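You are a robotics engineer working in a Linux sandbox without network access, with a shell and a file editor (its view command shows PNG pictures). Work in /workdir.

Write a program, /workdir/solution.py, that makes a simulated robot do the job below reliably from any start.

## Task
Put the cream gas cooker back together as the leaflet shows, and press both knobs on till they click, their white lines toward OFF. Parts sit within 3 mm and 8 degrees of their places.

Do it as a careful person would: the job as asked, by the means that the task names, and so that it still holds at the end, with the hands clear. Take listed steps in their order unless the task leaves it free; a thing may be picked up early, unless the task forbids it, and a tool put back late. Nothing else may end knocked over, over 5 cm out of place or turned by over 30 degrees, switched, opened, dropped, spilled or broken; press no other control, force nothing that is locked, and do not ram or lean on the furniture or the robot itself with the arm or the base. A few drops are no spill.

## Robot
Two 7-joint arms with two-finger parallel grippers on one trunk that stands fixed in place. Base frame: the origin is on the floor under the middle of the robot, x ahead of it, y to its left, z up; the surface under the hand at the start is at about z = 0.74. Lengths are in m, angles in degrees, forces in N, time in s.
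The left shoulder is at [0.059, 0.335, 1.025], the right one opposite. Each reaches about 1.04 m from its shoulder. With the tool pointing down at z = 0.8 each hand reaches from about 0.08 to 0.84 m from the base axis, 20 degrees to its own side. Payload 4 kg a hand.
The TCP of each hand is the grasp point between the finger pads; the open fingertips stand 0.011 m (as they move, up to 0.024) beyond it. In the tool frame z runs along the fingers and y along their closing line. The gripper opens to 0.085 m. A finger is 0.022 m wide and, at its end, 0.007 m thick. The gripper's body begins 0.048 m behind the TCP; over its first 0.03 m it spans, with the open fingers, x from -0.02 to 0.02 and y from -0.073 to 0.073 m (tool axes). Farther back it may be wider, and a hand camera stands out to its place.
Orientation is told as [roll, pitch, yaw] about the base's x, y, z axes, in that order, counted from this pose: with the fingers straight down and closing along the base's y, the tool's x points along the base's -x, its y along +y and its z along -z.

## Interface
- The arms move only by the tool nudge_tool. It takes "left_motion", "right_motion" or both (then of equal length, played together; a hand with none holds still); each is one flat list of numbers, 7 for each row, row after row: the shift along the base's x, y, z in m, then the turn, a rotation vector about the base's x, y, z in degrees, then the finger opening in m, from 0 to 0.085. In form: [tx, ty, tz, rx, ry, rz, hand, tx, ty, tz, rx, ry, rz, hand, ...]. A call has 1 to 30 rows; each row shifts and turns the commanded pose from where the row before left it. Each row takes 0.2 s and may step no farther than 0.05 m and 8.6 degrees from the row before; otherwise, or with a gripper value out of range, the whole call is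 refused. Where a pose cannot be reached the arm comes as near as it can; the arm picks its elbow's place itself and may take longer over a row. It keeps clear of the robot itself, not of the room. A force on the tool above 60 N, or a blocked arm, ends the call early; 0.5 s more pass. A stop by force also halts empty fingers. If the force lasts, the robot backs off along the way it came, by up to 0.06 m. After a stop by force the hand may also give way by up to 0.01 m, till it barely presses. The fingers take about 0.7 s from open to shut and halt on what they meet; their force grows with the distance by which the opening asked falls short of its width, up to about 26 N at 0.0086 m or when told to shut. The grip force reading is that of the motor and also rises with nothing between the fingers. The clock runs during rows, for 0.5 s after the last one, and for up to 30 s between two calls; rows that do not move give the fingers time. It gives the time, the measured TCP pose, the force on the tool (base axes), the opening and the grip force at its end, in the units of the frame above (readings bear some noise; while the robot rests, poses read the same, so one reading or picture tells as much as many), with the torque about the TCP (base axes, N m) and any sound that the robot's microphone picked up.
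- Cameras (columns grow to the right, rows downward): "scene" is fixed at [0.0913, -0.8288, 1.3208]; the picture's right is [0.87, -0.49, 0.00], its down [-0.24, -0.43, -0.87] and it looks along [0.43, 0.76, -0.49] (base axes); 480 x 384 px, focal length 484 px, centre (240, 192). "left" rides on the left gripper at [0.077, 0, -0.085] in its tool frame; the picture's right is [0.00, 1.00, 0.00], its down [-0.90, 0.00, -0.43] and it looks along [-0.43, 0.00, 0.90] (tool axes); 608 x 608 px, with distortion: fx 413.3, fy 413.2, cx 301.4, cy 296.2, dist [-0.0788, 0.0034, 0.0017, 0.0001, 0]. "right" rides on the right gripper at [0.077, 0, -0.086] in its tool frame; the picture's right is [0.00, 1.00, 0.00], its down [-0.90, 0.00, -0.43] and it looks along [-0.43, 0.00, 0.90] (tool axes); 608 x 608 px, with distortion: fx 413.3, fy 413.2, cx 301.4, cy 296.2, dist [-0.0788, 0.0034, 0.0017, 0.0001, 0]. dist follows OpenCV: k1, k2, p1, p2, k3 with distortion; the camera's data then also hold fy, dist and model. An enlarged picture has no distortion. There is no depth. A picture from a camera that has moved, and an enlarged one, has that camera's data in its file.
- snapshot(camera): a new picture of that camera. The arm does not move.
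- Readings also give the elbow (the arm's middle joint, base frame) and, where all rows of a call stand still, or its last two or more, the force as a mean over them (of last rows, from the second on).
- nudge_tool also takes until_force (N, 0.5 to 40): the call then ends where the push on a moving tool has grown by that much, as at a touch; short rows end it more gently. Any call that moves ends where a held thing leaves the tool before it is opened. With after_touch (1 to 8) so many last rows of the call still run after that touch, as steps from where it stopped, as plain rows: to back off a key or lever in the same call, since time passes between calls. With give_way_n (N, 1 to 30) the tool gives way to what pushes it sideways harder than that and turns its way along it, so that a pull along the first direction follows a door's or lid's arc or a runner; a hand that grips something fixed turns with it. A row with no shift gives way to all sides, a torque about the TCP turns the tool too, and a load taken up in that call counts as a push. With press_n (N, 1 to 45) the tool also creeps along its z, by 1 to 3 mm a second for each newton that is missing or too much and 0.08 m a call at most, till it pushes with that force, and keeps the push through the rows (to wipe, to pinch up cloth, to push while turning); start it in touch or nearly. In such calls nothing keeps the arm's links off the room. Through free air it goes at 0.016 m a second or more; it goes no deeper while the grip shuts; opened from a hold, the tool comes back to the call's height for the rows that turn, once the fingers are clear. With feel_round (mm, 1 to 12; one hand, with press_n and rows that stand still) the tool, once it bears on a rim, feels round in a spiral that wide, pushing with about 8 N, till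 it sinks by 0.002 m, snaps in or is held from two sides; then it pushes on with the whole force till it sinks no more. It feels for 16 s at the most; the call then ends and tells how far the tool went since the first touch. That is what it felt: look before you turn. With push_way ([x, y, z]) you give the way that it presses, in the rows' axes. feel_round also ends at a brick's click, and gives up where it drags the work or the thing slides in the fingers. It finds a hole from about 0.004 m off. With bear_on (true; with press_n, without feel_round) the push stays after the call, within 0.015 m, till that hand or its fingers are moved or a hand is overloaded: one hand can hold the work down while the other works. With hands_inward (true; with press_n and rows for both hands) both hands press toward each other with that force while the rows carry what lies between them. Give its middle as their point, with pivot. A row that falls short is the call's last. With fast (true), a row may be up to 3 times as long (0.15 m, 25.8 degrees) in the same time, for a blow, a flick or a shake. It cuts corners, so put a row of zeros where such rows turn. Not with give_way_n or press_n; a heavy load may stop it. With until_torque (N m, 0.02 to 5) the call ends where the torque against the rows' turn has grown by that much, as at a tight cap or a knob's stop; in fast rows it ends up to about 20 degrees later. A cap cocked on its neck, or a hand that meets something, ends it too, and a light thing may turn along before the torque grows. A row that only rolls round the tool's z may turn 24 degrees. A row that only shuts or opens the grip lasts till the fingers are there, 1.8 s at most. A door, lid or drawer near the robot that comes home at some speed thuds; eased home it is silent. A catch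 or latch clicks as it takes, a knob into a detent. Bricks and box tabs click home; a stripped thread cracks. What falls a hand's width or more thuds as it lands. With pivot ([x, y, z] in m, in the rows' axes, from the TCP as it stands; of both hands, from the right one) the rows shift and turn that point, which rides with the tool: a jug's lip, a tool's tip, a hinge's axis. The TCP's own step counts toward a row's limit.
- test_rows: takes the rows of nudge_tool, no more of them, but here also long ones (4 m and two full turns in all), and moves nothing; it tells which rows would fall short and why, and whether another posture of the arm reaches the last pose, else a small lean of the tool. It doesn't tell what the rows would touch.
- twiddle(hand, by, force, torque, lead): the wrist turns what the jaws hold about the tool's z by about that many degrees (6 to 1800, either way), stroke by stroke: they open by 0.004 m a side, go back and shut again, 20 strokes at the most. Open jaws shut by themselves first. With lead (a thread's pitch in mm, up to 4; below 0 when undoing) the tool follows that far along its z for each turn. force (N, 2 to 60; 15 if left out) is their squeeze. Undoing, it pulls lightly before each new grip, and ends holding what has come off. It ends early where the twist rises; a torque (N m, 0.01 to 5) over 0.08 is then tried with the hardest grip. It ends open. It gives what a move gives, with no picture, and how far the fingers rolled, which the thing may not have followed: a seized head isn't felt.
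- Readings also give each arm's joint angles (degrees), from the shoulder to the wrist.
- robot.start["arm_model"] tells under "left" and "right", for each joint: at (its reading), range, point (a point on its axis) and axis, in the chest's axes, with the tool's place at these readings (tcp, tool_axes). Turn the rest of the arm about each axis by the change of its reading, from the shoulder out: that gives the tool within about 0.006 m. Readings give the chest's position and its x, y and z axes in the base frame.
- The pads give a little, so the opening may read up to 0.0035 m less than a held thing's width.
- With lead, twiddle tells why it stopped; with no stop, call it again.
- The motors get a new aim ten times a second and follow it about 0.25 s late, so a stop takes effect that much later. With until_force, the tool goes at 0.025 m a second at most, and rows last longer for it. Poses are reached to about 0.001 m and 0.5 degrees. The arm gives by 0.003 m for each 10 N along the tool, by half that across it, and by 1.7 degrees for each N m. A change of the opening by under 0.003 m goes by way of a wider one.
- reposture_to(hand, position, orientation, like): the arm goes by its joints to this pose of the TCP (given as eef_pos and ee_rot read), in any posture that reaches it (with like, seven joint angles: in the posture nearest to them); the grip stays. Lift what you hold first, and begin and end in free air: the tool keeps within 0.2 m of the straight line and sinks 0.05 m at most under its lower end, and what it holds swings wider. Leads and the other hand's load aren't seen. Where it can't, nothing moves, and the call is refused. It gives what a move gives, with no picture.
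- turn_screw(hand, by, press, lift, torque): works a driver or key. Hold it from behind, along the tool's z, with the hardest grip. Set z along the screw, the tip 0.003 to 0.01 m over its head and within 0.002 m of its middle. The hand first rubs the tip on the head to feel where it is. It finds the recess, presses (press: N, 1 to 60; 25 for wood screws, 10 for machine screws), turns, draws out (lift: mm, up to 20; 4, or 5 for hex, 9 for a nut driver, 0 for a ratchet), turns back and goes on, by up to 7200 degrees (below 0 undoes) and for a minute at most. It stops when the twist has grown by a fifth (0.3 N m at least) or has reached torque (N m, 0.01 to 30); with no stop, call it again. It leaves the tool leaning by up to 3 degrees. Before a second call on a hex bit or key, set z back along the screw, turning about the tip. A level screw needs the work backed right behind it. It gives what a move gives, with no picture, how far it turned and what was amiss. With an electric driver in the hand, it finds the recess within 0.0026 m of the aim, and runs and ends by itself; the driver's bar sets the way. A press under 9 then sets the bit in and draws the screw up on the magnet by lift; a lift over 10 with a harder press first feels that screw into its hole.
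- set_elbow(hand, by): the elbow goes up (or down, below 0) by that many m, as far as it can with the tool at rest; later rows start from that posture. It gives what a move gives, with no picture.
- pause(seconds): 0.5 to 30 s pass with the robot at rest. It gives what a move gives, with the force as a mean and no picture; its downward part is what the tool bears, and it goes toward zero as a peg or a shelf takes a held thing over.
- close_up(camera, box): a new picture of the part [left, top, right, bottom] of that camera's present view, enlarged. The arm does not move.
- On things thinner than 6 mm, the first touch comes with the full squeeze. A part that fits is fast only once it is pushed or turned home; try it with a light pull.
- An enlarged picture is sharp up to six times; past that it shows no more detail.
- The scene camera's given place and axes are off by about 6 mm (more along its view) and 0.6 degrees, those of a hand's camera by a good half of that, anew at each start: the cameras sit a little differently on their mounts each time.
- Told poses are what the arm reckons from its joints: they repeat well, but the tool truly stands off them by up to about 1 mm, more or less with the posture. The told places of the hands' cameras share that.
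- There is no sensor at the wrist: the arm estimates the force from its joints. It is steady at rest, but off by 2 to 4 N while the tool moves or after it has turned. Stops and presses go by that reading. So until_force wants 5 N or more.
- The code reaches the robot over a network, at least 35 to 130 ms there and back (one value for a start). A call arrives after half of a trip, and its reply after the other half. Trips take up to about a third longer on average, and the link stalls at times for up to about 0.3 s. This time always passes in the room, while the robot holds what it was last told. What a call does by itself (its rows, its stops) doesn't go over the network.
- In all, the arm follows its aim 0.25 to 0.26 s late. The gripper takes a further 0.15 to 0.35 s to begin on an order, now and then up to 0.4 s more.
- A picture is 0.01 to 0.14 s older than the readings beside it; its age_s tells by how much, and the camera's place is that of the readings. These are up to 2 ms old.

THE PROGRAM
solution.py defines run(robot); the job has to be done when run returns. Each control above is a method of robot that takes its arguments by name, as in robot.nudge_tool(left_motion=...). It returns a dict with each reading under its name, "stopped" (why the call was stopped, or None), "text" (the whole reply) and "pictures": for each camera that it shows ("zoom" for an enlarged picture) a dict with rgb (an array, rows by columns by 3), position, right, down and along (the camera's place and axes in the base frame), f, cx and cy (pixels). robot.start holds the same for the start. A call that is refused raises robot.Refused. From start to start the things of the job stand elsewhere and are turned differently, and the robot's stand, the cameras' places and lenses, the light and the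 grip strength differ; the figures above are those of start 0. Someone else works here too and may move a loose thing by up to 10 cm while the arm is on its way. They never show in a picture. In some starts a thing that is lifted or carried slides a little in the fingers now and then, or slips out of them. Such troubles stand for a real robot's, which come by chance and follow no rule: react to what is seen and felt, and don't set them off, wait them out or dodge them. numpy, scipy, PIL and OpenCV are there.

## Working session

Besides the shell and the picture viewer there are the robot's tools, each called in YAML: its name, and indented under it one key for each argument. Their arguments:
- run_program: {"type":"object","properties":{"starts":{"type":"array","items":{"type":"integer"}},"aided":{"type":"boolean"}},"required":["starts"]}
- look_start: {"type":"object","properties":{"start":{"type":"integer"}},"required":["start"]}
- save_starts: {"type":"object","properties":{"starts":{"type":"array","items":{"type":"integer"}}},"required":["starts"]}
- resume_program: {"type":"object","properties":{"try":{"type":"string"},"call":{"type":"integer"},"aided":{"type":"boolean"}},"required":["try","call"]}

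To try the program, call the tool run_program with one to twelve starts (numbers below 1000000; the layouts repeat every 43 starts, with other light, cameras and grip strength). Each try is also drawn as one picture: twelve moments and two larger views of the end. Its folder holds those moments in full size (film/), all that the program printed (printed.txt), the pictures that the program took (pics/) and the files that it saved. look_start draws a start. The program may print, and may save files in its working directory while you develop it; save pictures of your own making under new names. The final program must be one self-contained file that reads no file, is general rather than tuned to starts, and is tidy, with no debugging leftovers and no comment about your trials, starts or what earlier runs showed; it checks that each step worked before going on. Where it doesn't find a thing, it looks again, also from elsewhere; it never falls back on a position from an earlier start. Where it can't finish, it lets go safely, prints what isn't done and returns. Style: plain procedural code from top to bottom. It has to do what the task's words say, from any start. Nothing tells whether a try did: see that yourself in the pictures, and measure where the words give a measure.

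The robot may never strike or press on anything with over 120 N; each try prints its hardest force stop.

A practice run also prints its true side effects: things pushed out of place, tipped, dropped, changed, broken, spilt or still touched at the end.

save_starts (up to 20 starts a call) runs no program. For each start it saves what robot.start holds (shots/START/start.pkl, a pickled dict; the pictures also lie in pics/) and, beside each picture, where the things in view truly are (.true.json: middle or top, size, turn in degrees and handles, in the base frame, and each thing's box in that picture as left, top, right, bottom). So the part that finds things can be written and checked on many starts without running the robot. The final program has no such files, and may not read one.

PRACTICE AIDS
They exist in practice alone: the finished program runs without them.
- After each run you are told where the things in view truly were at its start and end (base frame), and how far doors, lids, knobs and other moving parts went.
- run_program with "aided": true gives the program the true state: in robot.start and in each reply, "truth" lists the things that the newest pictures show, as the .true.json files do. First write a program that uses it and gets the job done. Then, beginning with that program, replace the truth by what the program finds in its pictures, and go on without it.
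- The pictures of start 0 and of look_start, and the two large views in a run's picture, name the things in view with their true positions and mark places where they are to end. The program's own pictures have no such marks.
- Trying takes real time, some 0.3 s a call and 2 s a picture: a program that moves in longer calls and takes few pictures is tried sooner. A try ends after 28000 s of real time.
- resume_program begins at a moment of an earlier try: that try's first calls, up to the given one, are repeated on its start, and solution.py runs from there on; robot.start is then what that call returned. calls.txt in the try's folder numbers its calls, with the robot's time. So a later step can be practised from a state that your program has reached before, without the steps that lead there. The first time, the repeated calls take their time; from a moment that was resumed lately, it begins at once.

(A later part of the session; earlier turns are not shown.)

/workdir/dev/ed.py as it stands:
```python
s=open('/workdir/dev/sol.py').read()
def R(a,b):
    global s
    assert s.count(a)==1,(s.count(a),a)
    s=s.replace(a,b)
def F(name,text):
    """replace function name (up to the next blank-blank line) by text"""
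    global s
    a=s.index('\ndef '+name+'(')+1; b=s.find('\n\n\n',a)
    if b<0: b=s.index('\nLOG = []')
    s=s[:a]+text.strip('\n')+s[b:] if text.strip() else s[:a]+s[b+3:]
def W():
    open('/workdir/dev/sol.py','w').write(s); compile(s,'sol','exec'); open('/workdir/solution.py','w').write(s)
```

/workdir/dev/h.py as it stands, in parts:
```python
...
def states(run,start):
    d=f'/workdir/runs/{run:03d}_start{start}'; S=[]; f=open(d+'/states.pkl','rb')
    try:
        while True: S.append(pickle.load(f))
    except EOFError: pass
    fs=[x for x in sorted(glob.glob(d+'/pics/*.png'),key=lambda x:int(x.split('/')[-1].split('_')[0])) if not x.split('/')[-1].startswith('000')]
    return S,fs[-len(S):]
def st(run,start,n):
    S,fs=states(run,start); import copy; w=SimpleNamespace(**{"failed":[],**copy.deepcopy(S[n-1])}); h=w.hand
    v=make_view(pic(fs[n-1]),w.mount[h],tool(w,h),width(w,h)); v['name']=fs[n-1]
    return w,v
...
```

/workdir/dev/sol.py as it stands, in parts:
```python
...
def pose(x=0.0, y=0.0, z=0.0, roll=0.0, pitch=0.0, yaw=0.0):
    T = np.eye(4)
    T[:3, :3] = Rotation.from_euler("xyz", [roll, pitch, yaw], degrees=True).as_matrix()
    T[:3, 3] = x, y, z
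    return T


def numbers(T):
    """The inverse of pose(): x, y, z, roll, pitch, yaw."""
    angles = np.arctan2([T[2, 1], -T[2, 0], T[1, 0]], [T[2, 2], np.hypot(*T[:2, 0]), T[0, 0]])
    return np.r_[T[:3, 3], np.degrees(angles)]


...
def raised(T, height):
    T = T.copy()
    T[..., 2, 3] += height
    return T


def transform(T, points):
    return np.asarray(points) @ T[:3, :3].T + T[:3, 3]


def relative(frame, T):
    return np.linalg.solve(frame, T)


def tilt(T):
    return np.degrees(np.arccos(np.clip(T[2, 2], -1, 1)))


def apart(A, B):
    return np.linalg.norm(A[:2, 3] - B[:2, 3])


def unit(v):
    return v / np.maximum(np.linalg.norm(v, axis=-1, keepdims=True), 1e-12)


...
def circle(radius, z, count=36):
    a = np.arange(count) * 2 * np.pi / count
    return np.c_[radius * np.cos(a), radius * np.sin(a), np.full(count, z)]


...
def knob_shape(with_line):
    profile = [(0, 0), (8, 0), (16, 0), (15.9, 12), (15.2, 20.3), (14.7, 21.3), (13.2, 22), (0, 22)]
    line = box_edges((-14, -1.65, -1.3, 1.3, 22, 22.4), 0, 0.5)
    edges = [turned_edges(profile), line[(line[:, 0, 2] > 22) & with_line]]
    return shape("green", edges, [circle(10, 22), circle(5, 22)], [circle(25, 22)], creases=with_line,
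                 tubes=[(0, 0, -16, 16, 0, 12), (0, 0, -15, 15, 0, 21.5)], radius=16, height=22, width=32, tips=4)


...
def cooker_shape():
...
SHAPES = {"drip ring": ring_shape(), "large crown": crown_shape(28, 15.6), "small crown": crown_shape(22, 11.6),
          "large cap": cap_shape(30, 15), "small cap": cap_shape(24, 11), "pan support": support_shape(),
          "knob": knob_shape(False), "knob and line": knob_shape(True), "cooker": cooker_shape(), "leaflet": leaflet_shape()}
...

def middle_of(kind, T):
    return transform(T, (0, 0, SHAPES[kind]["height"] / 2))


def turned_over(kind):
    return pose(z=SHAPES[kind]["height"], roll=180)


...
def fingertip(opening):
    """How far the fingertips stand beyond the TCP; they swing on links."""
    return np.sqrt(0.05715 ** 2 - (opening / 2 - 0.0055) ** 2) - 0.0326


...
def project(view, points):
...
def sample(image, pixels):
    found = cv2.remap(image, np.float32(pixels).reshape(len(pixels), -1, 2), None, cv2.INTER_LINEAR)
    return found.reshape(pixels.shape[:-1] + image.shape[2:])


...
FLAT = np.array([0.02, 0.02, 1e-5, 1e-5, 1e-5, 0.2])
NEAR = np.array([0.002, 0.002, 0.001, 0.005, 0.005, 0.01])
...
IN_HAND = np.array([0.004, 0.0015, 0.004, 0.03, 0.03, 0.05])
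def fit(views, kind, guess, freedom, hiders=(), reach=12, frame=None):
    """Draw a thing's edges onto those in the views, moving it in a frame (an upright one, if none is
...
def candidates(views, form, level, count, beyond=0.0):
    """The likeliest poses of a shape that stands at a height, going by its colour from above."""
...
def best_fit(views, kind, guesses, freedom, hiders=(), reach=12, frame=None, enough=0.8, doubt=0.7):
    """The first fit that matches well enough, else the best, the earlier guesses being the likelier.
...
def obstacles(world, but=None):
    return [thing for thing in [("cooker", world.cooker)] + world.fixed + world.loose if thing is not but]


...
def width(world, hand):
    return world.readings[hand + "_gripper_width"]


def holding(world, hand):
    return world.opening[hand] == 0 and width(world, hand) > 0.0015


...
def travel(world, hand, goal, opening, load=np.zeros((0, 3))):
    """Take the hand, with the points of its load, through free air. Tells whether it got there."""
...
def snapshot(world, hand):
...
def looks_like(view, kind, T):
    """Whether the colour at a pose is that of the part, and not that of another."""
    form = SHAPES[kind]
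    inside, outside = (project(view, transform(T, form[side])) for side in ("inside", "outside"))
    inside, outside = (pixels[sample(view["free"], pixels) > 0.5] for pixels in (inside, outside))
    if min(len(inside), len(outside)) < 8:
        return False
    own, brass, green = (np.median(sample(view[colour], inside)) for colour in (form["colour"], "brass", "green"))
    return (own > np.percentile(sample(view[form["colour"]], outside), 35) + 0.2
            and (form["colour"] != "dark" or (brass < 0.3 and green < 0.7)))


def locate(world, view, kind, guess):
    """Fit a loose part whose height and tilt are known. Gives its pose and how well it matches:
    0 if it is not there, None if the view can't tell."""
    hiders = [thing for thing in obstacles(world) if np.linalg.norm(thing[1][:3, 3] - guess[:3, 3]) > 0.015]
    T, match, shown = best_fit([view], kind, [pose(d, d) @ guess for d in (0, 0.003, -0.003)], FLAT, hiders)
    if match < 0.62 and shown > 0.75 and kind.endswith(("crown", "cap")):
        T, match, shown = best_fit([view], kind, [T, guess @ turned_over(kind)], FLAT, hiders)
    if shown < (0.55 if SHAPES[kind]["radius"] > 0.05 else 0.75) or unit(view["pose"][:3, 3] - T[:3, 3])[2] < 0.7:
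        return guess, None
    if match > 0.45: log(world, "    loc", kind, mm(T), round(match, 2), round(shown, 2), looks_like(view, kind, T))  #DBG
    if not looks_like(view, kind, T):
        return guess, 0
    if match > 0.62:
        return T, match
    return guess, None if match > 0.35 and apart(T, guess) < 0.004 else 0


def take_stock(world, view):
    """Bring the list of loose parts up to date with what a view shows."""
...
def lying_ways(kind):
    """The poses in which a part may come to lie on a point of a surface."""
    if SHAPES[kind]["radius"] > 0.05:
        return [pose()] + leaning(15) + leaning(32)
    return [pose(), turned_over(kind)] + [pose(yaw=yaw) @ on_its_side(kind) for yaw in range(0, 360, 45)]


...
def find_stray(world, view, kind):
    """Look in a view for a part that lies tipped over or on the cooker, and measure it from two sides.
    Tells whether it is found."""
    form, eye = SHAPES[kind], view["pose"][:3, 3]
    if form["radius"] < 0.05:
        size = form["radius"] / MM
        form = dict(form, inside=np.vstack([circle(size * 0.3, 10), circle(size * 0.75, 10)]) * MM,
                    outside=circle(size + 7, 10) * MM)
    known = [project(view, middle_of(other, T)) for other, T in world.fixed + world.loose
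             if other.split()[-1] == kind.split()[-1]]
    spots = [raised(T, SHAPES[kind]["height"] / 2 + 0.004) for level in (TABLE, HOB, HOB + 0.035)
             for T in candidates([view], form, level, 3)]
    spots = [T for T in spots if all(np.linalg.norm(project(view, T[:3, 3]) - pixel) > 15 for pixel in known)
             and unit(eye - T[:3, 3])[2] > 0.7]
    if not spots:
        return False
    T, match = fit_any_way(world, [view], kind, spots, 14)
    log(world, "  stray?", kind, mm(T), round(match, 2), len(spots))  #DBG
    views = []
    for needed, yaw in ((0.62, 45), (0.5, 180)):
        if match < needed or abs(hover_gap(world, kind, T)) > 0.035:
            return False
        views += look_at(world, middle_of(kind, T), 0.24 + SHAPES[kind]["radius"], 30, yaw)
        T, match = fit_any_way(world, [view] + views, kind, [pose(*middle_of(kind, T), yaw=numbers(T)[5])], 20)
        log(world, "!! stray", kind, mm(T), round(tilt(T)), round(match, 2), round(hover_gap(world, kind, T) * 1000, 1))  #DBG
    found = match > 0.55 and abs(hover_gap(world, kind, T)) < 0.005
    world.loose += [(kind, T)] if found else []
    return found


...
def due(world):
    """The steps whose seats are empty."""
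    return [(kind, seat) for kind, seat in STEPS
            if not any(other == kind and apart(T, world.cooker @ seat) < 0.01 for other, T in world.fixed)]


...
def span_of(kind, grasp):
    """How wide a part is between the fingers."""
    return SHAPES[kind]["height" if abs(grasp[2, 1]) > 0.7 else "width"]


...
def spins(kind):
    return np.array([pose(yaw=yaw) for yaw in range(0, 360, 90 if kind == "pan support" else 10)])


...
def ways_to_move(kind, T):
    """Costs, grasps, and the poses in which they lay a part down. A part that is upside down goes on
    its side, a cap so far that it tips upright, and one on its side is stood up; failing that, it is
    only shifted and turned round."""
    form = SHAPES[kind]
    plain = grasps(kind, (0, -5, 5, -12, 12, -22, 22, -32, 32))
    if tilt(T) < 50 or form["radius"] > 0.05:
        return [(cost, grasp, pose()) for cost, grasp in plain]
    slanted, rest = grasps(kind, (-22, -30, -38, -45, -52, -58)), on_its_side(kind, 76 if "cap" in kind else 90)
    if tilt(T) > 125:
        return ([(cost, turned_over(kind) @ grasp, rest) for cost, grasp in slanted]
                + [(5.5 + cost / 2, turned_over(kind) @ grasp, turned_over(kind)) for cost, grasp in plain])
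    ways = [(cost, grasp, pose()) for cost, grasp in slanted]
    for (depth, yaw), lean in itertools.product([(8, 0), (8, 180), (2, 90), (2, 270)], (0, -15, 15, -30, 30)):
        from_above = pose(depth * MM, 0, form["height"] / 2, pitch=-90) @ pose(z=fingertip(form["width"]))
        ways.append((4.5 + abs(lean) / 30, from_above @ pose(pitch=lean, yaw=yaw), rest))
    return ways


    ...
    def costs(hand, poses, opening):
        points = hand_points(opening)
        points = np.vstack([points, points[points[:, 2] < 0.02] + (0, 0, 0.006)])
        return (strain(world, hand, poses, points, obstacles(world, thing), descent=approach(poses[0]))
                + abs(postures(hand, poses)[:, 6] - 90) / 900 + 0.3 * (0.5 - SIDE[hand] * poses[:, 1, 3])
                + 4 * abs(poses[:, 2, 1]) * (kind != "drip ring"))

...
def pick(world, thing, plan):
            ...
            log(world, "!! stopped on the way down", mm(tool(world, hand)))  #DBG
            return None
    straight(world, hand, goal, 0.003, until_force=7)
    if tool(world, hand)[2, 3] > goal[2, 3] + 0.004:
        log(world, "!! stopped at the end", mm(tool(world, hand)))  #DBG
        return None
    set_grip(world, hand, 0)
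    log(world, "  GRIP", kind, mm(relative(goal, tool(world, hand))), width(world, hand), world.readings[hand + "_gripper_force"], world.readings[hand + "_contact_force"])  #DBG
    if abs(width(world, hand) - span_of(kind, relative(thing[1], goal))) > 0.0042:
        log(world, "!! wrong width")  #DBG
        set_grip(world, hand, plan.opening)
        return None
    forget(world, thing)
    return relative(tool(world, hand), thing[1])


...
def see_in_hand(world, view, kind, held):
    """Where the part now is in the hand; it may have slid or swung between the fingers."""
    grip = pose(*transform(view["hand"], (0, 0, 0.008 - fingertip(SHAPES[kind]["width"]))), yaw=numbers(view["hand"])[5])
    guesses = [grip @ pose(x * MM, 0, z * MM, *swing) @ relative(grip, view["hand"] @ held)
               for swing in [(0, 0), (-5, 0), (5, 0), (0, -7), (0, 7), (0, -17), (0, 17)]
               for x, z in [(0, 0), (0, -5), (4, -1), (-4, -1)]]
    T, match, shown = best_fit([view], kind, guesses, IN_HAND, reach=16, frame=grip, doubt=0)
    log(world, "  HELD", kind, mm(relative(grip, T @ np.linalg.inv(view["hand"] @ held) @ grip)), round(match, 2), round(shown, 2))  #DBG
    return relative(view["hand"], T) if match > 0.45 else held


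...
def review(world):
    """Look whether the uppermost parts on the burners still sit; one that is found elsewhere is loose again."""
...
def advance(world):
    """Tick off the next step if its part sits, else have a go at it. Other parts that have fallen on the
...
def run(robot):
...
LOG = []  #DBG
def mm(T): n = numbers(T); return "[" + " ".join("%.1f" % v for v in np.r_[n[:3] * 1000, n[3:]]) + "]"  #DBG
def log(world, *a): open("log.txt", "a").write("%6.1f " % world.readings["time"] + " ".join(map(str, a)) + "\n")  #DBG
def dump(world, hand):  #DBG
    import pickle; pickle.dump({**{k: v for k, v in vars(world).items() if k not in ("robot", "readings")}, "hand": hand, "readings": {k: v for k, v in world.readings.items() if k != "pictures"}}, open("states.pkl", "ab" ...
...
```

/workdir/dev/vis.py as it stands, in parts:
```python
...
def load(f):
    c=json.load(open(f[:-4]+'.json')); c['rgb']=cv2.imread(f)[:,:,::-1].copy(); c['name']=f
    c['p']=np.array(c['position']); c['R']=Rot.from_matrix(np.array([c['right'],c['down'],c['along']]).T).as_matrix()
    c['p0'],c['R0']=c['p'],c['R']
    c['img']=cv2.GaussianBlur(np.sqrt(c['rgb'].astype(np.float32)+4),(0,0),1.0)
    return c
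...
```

View /workdir/dev/t.png

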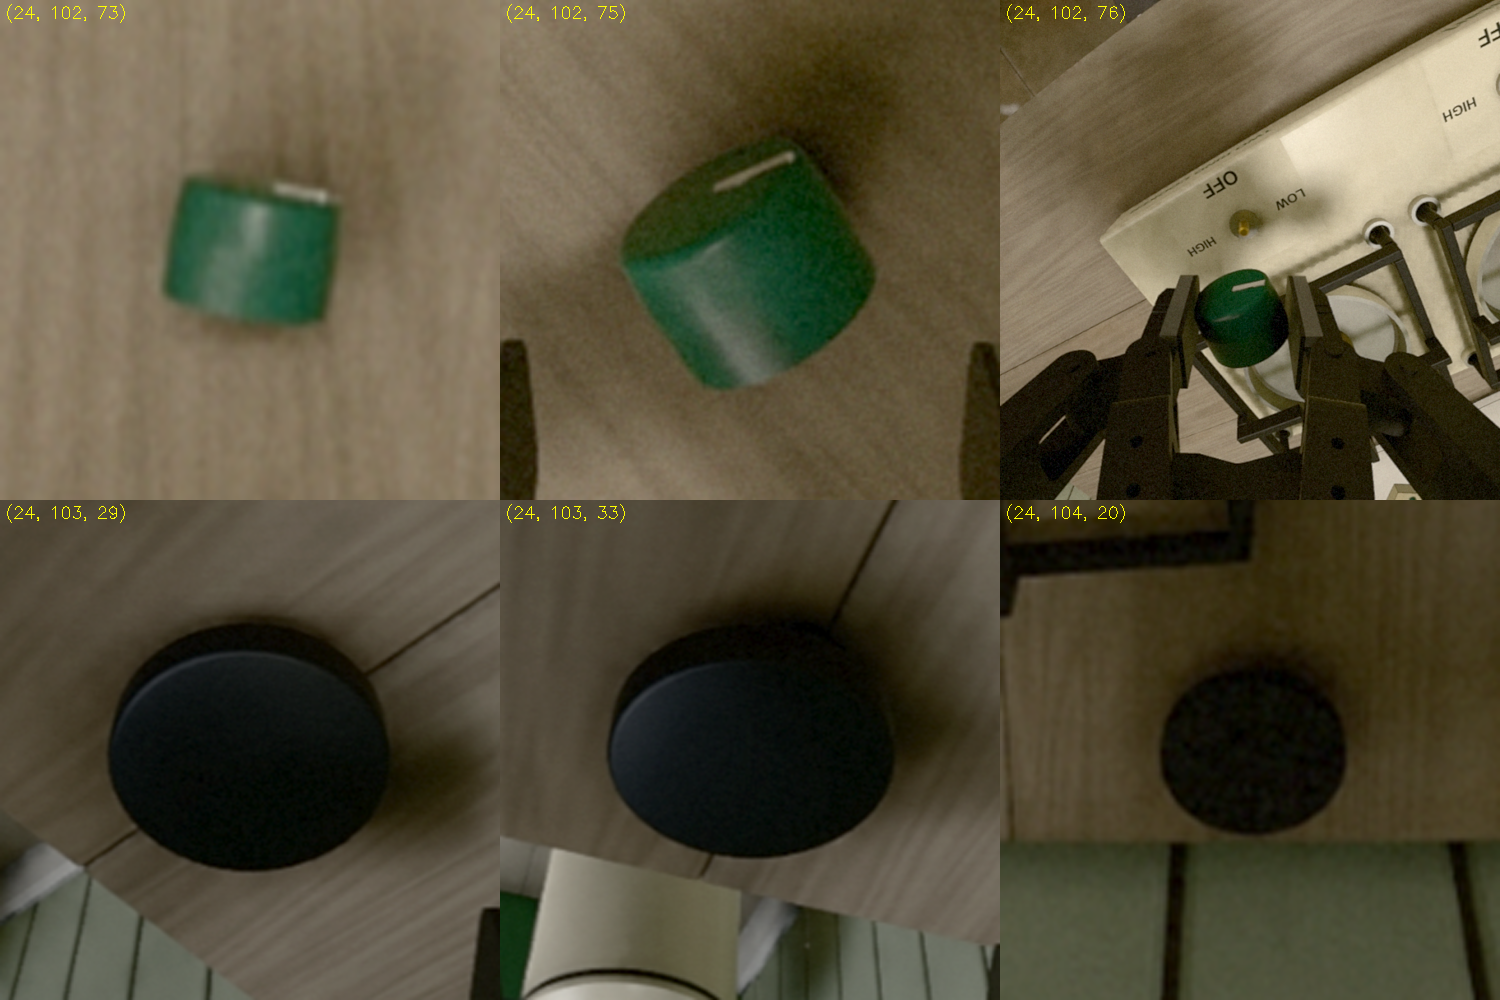

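```bash
cd /workdir/dev; for k in "drip ring" "small crown" "large crown" "small cap" "large cap" support knob; do echo $k $(grep -h "GRIP.*$k" ../runs/02[0-4]_*/log.txt | sed 's/.*\] \([0-9.]*\) [0-9.]* \[.*/\1/' | sort -n | awk '{a[NR]=$1}END{print a[1],a[2],a[3],a[4],"..",a[int(NR/2)],"..",a[NR-5],a[NR-4],a[NR-3],a[NR-2],a[NR-1],a[NR]}'); done
cat > t25.py <<'E'
from h import *
sol.log=lambda *a:None
r=int(sys.argv[1]); out=[]
for d in sorted(glob.glob(f'/workdir/runs/{r:03d}_*')):
    s=int(d.split('start')[1]); S,fs=states(r,s)
    for n in range(7,len(S)+1):
        if S[n-1]['opening'][S[n-1]['hand']]==0: continue
        w,v=st(r,s,n)
        for k,g in w.loose:
            if tilt(g)>5 or unit(v["pose"][:3, 3] - g[:3, 3])[2] < 0.7: continue
            u=project(v,g[:3,3])
            if u.min()<0 or u.max()>608: continue
            hiders = [t for t in obstacles(w) if np.linalg.norm(t[1][:3, 3] - g[:3, 3]) > 0.015]
            T,m,sh=best_fit([v],k,[pose(d,d)@g for d in (0,.003,-.003)],FLAT,hiders)
            if sh<(0.55 if SHAPES[k]["radius"] > 0.05 else 0.75): continue
            px=project(v,transform(T,SHAPES[k]['inside'])); px=px[sample(v['free'],px)>.5]
            if len(px)<8: continue
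            out.append((r,s,n,k,m,looks_like(v,k,T),np.linalg.norm(v["pose"][:3, 3] - g[:3, 3]),apart(T,g)*1000,np.median(sample(v['green'],px)),np.median(sample(v['brass'],px))))
pickle.dump(out,open(f'loc{r}.pkl','wb'))
E
(timeout 560 python3 t25.py 23 & timeout 560 python3 t25.py 24; wait); python3 - <<'E'
import pickle,numpy as np
np.set_printoptions(suppress=True,linewidth=170,precision=2)
o=sum([pickle.load(open(f'/workdir/dev/loc{r}.pkl','rb')) for r in (24,23)],[])
for k in ('ring','crown','cap','support','knob'):
    c=[x for x in o if k in x[3]]; g=np.array([x[4:] for x in c if x[4]>.62],float)
    print(k,len(c),'match',np.percentile(g[:,0],[1,5,20,50]),'green',np.percentile(g[:,4],[0,1,5,50,95,99,100]),'brass',np.percentile(g[:,5],[0,1,50,99,100]))
    for x in c:
        if (x[4]<.7 and x[4]>.2 and k!='ring') or (x[4]>.62 and not x[5]) or .2<x[4]<.6: print('    ',x[:4],np.array(x[4:],float))
E
```

```text
drip ring 0.0038 0.004 0.0043 0.0043 .. 0.0059 .. 0.0068 0.0068 0.0068 0.0068 0.0069 0.0069
small crown 0.0423 0.0423 0.0423 0.0423 .. 0.0433 .. 0.044 0.044 0.044 0.0441 0.0441 0.0441
large crown 0.0539 0.054 0.054 0.0541 .. 0.0552 .. 0.056 0.056 0.056 0.056 0.0561 0.0561
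small cap 0.0467 0.0468 0.0471 0.0471 .. 0.0476 .. 0.0481 0.0481 0.0481 0.0481 0.0481 0.0481
large cap 0.0588 0.0588 0.0589 0.0589 .. 0.0596 .. 0.06 0.06 0.06 0.06 0.06 0.06
support 0.0059 0.0059 0.0059 0.0059 .. 0.006 .. 0.0061 0.0061 0.0061 0.0061 0.0061 0.0061
knob 0.0 0.0216 0.0216 0.022 .. 0.0316 .. 0.0321 0.0323 0.0344 0.036 0.036 0.036
ring 116 match [0.69 0.73 0.81 0.87] green [0.02 0.02 0.07 0.19 0.27 0.3  0.33] brass [-0.17 -0.16 -0.06  0.15  0.16]
crown 128 match [0.81 0.85 0.9  0.92] green [-0.57 -0.51 -0.47 -0.36 -0.28 -0.24 -0.23] brass [0.9  0.91 1.46 1.77 2.03]
cap 163 match [0.7  0.79 0.88 0.96] green [-0.3  -0.23 -0.16  0.09  0.46  0.67  0.75] brass [-1.04 -1.03 -0.52 -0.19 -0.19]
     (24, 103, 29, 'small cap') [ 0.99  0.    0.17  0.16  0.7  -1.02]
     (24, 103, 33, 'small cap') [ 0.78  0.    0.17  0.2   0.75 -1.04]
     (24, 104, 20, 'large cap') [ 0.29  1.    0.53  1.46  0.21 -0.9 ]
     (24, 106, 28, 'large cap') [ 0.68  1.    0.41  0.68  0.01 -0.26]
     (24, 107, 17, 'large cap') [ 0.69  1.    0.29  0.34  0.3  -0.52]
     (24, 108, 93, 'large cap') [ 0.5   1.    0.35  3.94  0.1  -0.45]
support 214 match [0.72 0.78 0.84 0.92] green [-0.35 -0.2  -0.1   0.12  0.37  0.52  0.56] brass [-0.96 -0.91 -0.48 -0.32 -0.25]
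     (24, 106, 40, 'pan support') [ 0.66  1.    0.42  1.44  0.16 -0.44]
     (24, 107, 47, 'pan support') [ 0.69  1.    0.26  0.16  0.29 -0.54]
knob 267 match [0.78 0.85 0.9  0.94] green [0.53 0.74 1.11 3.05 3.87 3.98 4.19] brass [-1.14 -1.11 -0.8  -0.29 -0.23]
     (24, 102, 74, 'knob') [ 0.4   1.    0.25  3.21  1.72 -0.51]
     (24, 102, 75, 'knob') [ 0.35  1.    0.18  1.88  1.97 -0.59]
     (24, 102, 98, 'knob') [ 0.4   1.    0.25  1.49  1.98 -0.56]
     (24, 102, 99, 'knob') [ 0.4   1.    0.18  1.32  2.11 -0.61]
     (24, 102, 116, 'knob') [ 0.33  1.    0.25  3.24  1.93 -0.54]
     (23, 39, 26, 'knob') [ 0.66  1.    0.26  1.31  3.1  -0.92]
```

```bash
cd /workdir/dev; cp sol.py sol_v5.py; python3 - <<'E'
from ed import *
R('''(brass < 0.3 and green < 0.7)''','''(brass < 0.3 and green < 1.1)''')
F('locate','''
def locate(world, view, kind, guess):
    """Fit a loose part whose height and tilt are known. Gives its pose and how well it matches:
    0 if it is not there, None if the view can't tell."""
    least_match, least_shown = (0.7, 0.75) if is_small(kind) else (0.62, 0.55)
    hiders = [thing for thing in obstacles(world) if np.linalg.norm(thing[1][:3, 3] - guess[:3, 3]) > 0.015]
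    T, match, shown = best_fit([view], kind, [pose(d, d) @ guess for d in (0, 0.003, -0.003)], FLAT, hiders)
    if match < least_match and shown > least_shown and kind.endswith(("crown", "cap")):
        T, match, shown = best_fit([view], kind, [T, guess @ turned_over(kind)], FLAT, hiders)
    if shown < least_shown or unit(view["pose"][:3, 3] - T[:3, 3])[2] < 0.7:
        return guess, None
    if match > 0.45: log(world, "    loc", kind, mm(T), round(match, 2), round(shown, 2), looks_like(view, kind, T))  #DBG
    if not looks_like(view, kind, T):
        return guess, 0
    if match > least_match:
        return T, match
    return guess, None if match > 0.45 and apart(T, guess) < 0.004 else 0
''')
R('''def middle_of(kind, T):''','''def is_small(kind):
    """Whether a part fits between the fingers as a whole."""
    return SHAPES[kind]["radius"] < 0.04


def middle_of(kind, T):''')
R('''    if SHAPES[kind]["radius"] > 0.05:
        return [pose()] + leaning''','''    if not is_small(kind):
        return [pose()] + leaning''')
R('''    if form["radius"] < 0.05:''','''    if is_small(kind):''')
R('''    if tilt(T) < 50 or form["radius"] > 0.05:''','''    if tilt(T) < 50 or not is_small(kind):''')
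R('''    if abs(width(world, hand) - span_of(kind, relative(thing[1], goal))) > 0.0042:''','''    if not -0.0042 < width(world, hand) - span_of(kind, relative(thing[1], goal)) < 0.002:''')
R('''T) if match > 0.45 else held''','''T) if match > 0.55 else held''')
W()
E
grep -v '#DBG' sol.py > /tmp/f.py; python3 -m pyflakes /tmp/f.py 2>&1 | head; awk 'length>120{print FILENAME": "FNR": "length": "$0}' /tmp/f.py; python3 - <<'E'
import ast
t=ast.parse(open('/tmp/f.py').read())
names=[n.id for n in ast.walk(t) if isinstance(n,ast.Name) and isinstance(n.ctx,ast.Load)]
for f in t.body:
    if isinstance(f,ast.FunctionDef):
        if f.name not in names and f.name!='run': print('unused fn',f.name)
        st={n.id for n in ast.walk(f) if isinstance(n,ast.Name) and isinstance(n.ctx,ast.Store)}|{a.arg for a in f.args.args}
        ld={n.id for n in ast.walk(f) if isinstance(n,ast.Name) and isinstance(n.ctx,ast.Load)}
        if st-ld-{'_'}: print(f.name,st-ld-{'_'})
    elif isinstance(f,ast.Assign):
        for n in ast.walk(f.targets[0]):
            if isinstance(n,ast.Name) and n.id not in names: print('unused',n.id)
E
```

```text
python3.13: No module named pyflakes
/tmp/f.py: 141: 121:                  [circle(11, 2), circle(31, 2), circle(66, 18)], tubes=[(0, 0, 20.7, 55, 0, 2), (0, 0, 55, 56, 0, 17.5)],
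/tmp/f.py: 212: 125:           "knob": knob_shape(False), "knob and line": knob_shape(True), "cooker": cooker_shape(), "leaflet": leaflet_shape()}
/tmp/f.py: 499: 122:     elbow = np.arccos(np.clip((x * x + y * y + z * z - UPPER_ARM ** 2 - FOREARM ** 2) / (2 * UPPER_ARM * FOREARM), -1, 1))
/tmp/f.py: 513: 124:     poses[:, :3, 3] = SHOULDER + upper.apply([0, 0, UPPER_ARM]) + forearm.apply([0, 0, FOREARM]) + wrist.apply([0, 0, HAND])
/tmp/f.py: 649: 126:         note(world, world.robot.reposture_to(hand=hand, position=target[:3], orientation=target[3:], like=joints[0].tolist()))
/tmp/f.py: 763: 121:     world.fixed = [("leaflet", T) for T in candidates(all_views, SHAPES["leaflet"], TABLE, 1, world.cooker[0, 3] + 0.11)]
/tmp/f.py: 880: 123:     world.loose, world.fixed = ([other for other in things if other is not thing] for things in (world.loose, world.fixed))
/tmp/f.py: 999: 125:         give = costs(hand, ends @ grasp, opening) + onward * (85 < tilt(rest) < 95) + np.arange(len(ends)) // len(starts) / 7
/tmp/f.py: 1003: 123:             plan = SimpleNamespace(hand=hand, opening=opening, take=starts[i] @ grasp, give=ends[j] @ grasp, place=ends[j])
/tmp/f.py: 1013: 122:     merit = np.minimum(room, 0.08) - 0.1 * abs(spots[:, 0] - 0.58) - 0.1 * np.linalg.norm(spots - thing[1][:3, 3], axis=1)
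/tmp/f.py: 1067: 121:     return travel(world, hand, raised(goal, CARRY - transform(goal, load)[:, 2].min()), 0, load) and holding(world, hand)
/tmp/f.py: 1072: 121:     grip = pose(*transform(view["hand"], (0, 0, 0.008 - fingertip(SHAPES[kind]["width"]))), yaw=numbers(view["hand"])[5])
candidates {'score'}
see_in_hand {'world', 'shown'}
seat_in_view {'shown'}
find_at_seat {'shown'}
```

```bash
cd /workdir/dev; python3 - <<'E'
from ed import *
R('''                 [circle(11, 2), circle(31, 2), circle(66, 18)], tubes=[(0, 0, 20.7, 55, 0, 2), (0, 0, 55, 56, 0, 17.5)],
                 creases=True, radius=58''','''                 [circle(11, 2), circle(31, 2), circle(66, 18)],
                 tubes=[(0, 0, 20.7, 55, 0, 2), (0, 0, 55, 56, 0, 17.5)], creases=True,
                 radius=58''')
R('''"knob and line": knob_shape(True), "cooker": cooker_shape(), "leaflet"''','''"knob and line": knob_shape(True),
          "cooker": cooker_shape(), "leaflet"''')
R('''    elbow = np.arccos(np.clip((x * x + y * y + z * z - UPPER_ARM ** 2 - FOREARM ** 2) / (2 * UPPER_ARM * FOREARM), -1, 1))
''','''    stretch = (x * x + y * y + z * z - UPPER_ARM ** 2 - FOREARM ** 2) / (2 * UPPER_ARM * FOREARM)
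    elbow = np.arccos(np.clip(stretch, -1, 1))
''')
R('''    poses[:, :3, 3] = SHOULDER + upper.apply([0, 0, UPPER_ARM]) + forearm.apply([0, 0, FOREARM]) + wrist.apply([0, 0, HAND])
''','''    elbow = SHOULDER + upper.apply([0, 0, UPPER_ARM])
    poses[:, :3, 3] = elbow + forearm.apply([0, 0, FOREARM]) + wrist.apply([0, 0, HAND])
''')
R('''position=target[:3], orientation=target[3:], like=''','''position=target[:3], orientation=target[3:],
                                             like=''')
R('''    world.fixed = [("leaflet", T) for T in candidates(all_views, SHAPES["leaflet"], TABLE, 1, world.cooker[0, 3] + 0.11)]
''','''    behind = world.cooker[0, 3] + 0.11
    world.fixed = [("leaflet", T) for T in candidates(all_views, SHAPES["leaflet"], TABLE, 1, behind)]
''')
R('''    world.cooker = pose(*np.mean(places, 0))
''','''    world.cooker = world.last = pose(*np.mean(places, 0))
''')
R('''    world.loose, world.fixed = ([other for other in things if other is not thing] for things in (world.loose, world.fixed))
''','''    world.loose = [other for other in world.loose if other is not thing]
    world.fixed = [other for other in world.fixed if other is not thing]
''')
R('''        give = costs(hand, ends @ grasp, opening) + onward * (85 < tilt(rest) < 95) + np.arange(len(ends)) // len(starts) / 7
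''','''        give = costs(hand, ends @ grasp, opening) + onward * (85 < tilt(rest) < 95) + rank / 7
''')
R('''    bases = np.concatenate([place @ spins(kind) for place in places])
''','''    bases = np.concatenate([place @ spins(kind) for place in places])
    rank = np.arange(len(bases)) // len(starts)
''')
R('''take=starts[i] @ grasp, give=ends[j] @ grasp, place=ends[j])''','''place=ends[j],
                                   take=starts[i] @ grasp, give=ends[j] @ grasp)''')
R('''    merit = np.minimum(room, 0.08) - 0.1 * abs(spots[:, 0] - 0.58) - 0.1 * np.linalg.norm(spots - thing[1][:3, 3], axis=1)
''','''    effort = abs(spots[:, 0] - EASY_REACH) + np.linalg.norm(spots - thing[1][:3, 3], axis=1)
    merit = np.minimum(room, 0.08) - 0.1 * effort
''')
R('''    return travel(world, hand, raised(goal, CARRY - transform(goal, load)[:, 2].min()), 0, load) and holding(world, hand)
''','''    above = raised(goal, CARRY - transform(goal, load)[:, 2].min())
    return travel(world, hand, above, 0, load) and holding(world, hand)
''')
R('''def see_in_hand(world, view, kind, held):''','''def see_in_hand(view, kind, held):''')
R('''    grip = pose(*transform(view["hand"], (0, 0, 0.008 - fingertip(SHAPES[kind]["width"]))), yaw=numbers(view["hand"])[5])
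''','''    pads = transform(view["hand"], (0, 0, 0.008 - fingertip(SHAPES[kind]["width"])))
    grip = pose(*pads, yaw=numbers(view["hand"])[5])
''')
R('''    T, match, shown = best_fit([view], kind, guesses, IN_HAND''','''    T, match, _ = best_fit([view], kind, guesses, IN_HAND''')
R('''log(world, "  HELD", kind, mm(relative(grip, T @ np.linalg.inv(view["hand"] @ held) @ grip)), round(match, 2), round(shown, 2))''','''log(LOG[-1] if LOG else None, "  HELD", kind, mm(relative(grip, T @ np.linalg.inv(view["hand"] @ held) @ grip)), round(match, 2), round(_, 2))''')
R('''def log(world, *a): open(''','''def log(world, *a): LOG[:] = [world]; open(''')
R('''see_in_hand(world, view, kind, gripped)''','''see_in_hand(view, kind, gripped)''')
R('''see_in_hand(world, snapshot(''','''see_in_hand(snapshot(''')
R('''    cooker, match, shown = fit([view], "cooker", world.cooker, NEAR''','''    cooker, match, _ = fit([view], "cooker", world.cooker, NEAR''')
R('''cooker @ seat)), round(match, 2), round(shown, 2))''','''cooker @ seat)), round(match, 2), round(_, 2))''')
R('''    T, match, shown = best_fit([view], kind, [place]''','''    T, match, _ = best_fit([view], kind, [place]''')
R('''mm(relative(place, T)), round(match, 2), round(shown, 2))''','''mm(relative(place, T)), round(match, 2), round(_, 2))''')
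R('''MM = 0.001
TABLE = 0.74
HOB = TABLE + 0.055
CARRY = HOB + 0.072
SIDE = {"left": 1, "right": -1}
CAMERA = np.array([-0.077, 0, 0.085])
SHOULDER = np.array([0.059, 0.329, 1.027])
UPPER_ARM, FOREARM, HAND = 0.42, 0.314, 0.31
PARKED = (0.38, 0.36, 1.02, 0, 0, 90)
SEARCH_SPOTS = [[(0, 0.36)], [(-0.19, 0.1)], [(0.17, 0.36), (-0.17, 0.36)],
                [(0.12, 0.08), (-0.03, 0.1), (0.32, 0.38), (0, 0.45)]]
PLAY = 0.018
TOO_MUCH = 10
''','''MM = 0.001
TABLE = 0.74
HOB = TABLE + 0.055                         # height of the cooker's top
CARRY = HOB + 0.072                         # height that clears the whole cooker
SIDE = {"left": 1, "right": -1}
CAMERA = np.array([-0.077, 0, 0.085])       # in the hand's frame
SHOULDER = np.array([0.059, 0.329, 1.027])
UPPER_ARM, FOREARM, HAND = 0.42, 0.314, 0.31
EASY_REACH = 0.58                           # how far ahead a hand can lean to all sides
PARKED = (0.38, 0.36, 1.02, 0, 0, 90)       # the left hand out of the way
PLAY = 0.018                                # how much wider than a part the fingers open
TOO_MUCH = 10                               # the cost that rules a move out

# Where to look on either side of the cooker, in its frame; the likeliest group comes first.
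SEARCH_SPOTS = [[(0, 0.36)], [(-0.19, 0.1)], [(0.17, 0.36), (-0.17, 0.36)],
                [(0.12, 0.08), (-0.03, 0.1), (0.32, 0.38), (0, 0.45)]]
''')
R('''def run(robot):
    world = SimpleNamespace(robot=robot, readings=dict(robot.start), heard=[], busy="right", last=pose(0.5),
                            opening=dict.fromkeys(SIDE, 0.085), mount=dict.fromkeys(SIDE, np.eye(4)),
                            cooker=pose(0.6, 0, HOB), fixed=[], loose=[], failed=[])
''','''def run(robot):
    world = SimpleNamespace(
        robot=robot, readings=dict(robot.start), heard=[],
        busy="right",                           # the hand that is not parked
        opening=dict.fromkeys(SIDE, 0.085),     # as last asked for
        mount=dict.fromkeys(SIDE, np.eye(4)),   # how each camera sits off its told place
        cooker=pose(), last=pose(),             # the cooker, and the part that was handled last
        fixed=[], loose=[],                     # things as (kind, pose): those that stay, and the others
        failed=[])                              # hand poses from which a grip came to nothing
''')
R('''                if not due(world) or not advance(world):
''','''                if not due(world):
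                    review(world)
                if not due(world) or not advance(world):
''')
R('''def on_cooker(thing):''','''# ---------------------------------------------------------------- the job

def on_cooker(thing):''')
W()
E
grep -v '#DBG' sol.py > /tmp/f.py; awk 'length>120{print FNR": "length": "$0}' /tmp/f.py; tail -42 /tmp/f.py; sed -n '60,75p' ../runs/023_start41/calls.txt | cut -c1-200; grep -c "left the" ../runs/023_start41/calls.txt
```

```text
    """Tick off the next step if its part sits, else have a go at it. Other parts that have fallen on the
    cooker are cleared off first. Tells whether the step's part could be found."""
    kind, seat = due(world)[0]
    fallen = [thing for thing in world.loose if thing[0] != kind and on_cooker(thing)]
    if fallen:
        move_part(world, fallen[0])
        return True
    thing = next_part(world, kind, seat)
    if thing and due(world)[0][1] is seat:
        if in_place(*thing, world.cooker @ seat) and (kind != "knob" or clicked(world)):
            forget(world, thing)
            world.fixed.append((kind, world.cooker @ seat))
            world.heard.clear()
        else:
            move_part(world, thing, seat)
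    return thing is not None


def run(robot):
    world = SimpleNamespace(
        robot=robot, readings=dict(robot.start), heard=[],
        busy="right",                           # the hand that is not parked
        opening=dict.fromkeys(SIDE, 0.085),     # as last asked for
        mount=dict.fromkeys(SIDE, np.eye(4)),   # how each camera sits off its told place
        cooker=pose(), last=pose(),             # the cooker, and the part that was handled last
        fixed=[], loose=[],                     # things as (kind, pose): those that stay, and the others
        failed=[])                              # hand poses from which a grip came to nothing
    try:
        if find_cooker(world) and study_cooker(world):
            search(world)
            for _ in range(5 * len(STEPS)):
                if not due(world):
                    review(world)
                if not due(world) or not advance(world):
                    break
        park(world)
    except robot.Refused as refusal:
        print("Stopped:", refusal)
        sink(world, world.busy)
        set_grip(world, world.busy, min(width(world, world.busy) + PLAY, 0.085))
    if due(world):
        print("Not done:", ", ".join(("left " if seat[1, 3] > 0 else "right ") + kind for kind, seat in due(world)))
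60 152.2 s nudge_tool
61 154.2 s nudge_tool
62 157.7 s reposture_to
63 157.8 s snapshot
64 161.0 s nudge_tool
65 162.8 s nudge_tool
66 164.8 s nudge_tool
67 167.0 s nudge_tool
68 168.8 s nudge_tool
69 168.8 s snapshot
70 176.4 s reposture_to
71 178.2 s nudge_tool
72 180.6 s reposture_to
73 180.7 s snapshot
74 186.7 s nudge_tool
75 186.7 s snapshot
0
```

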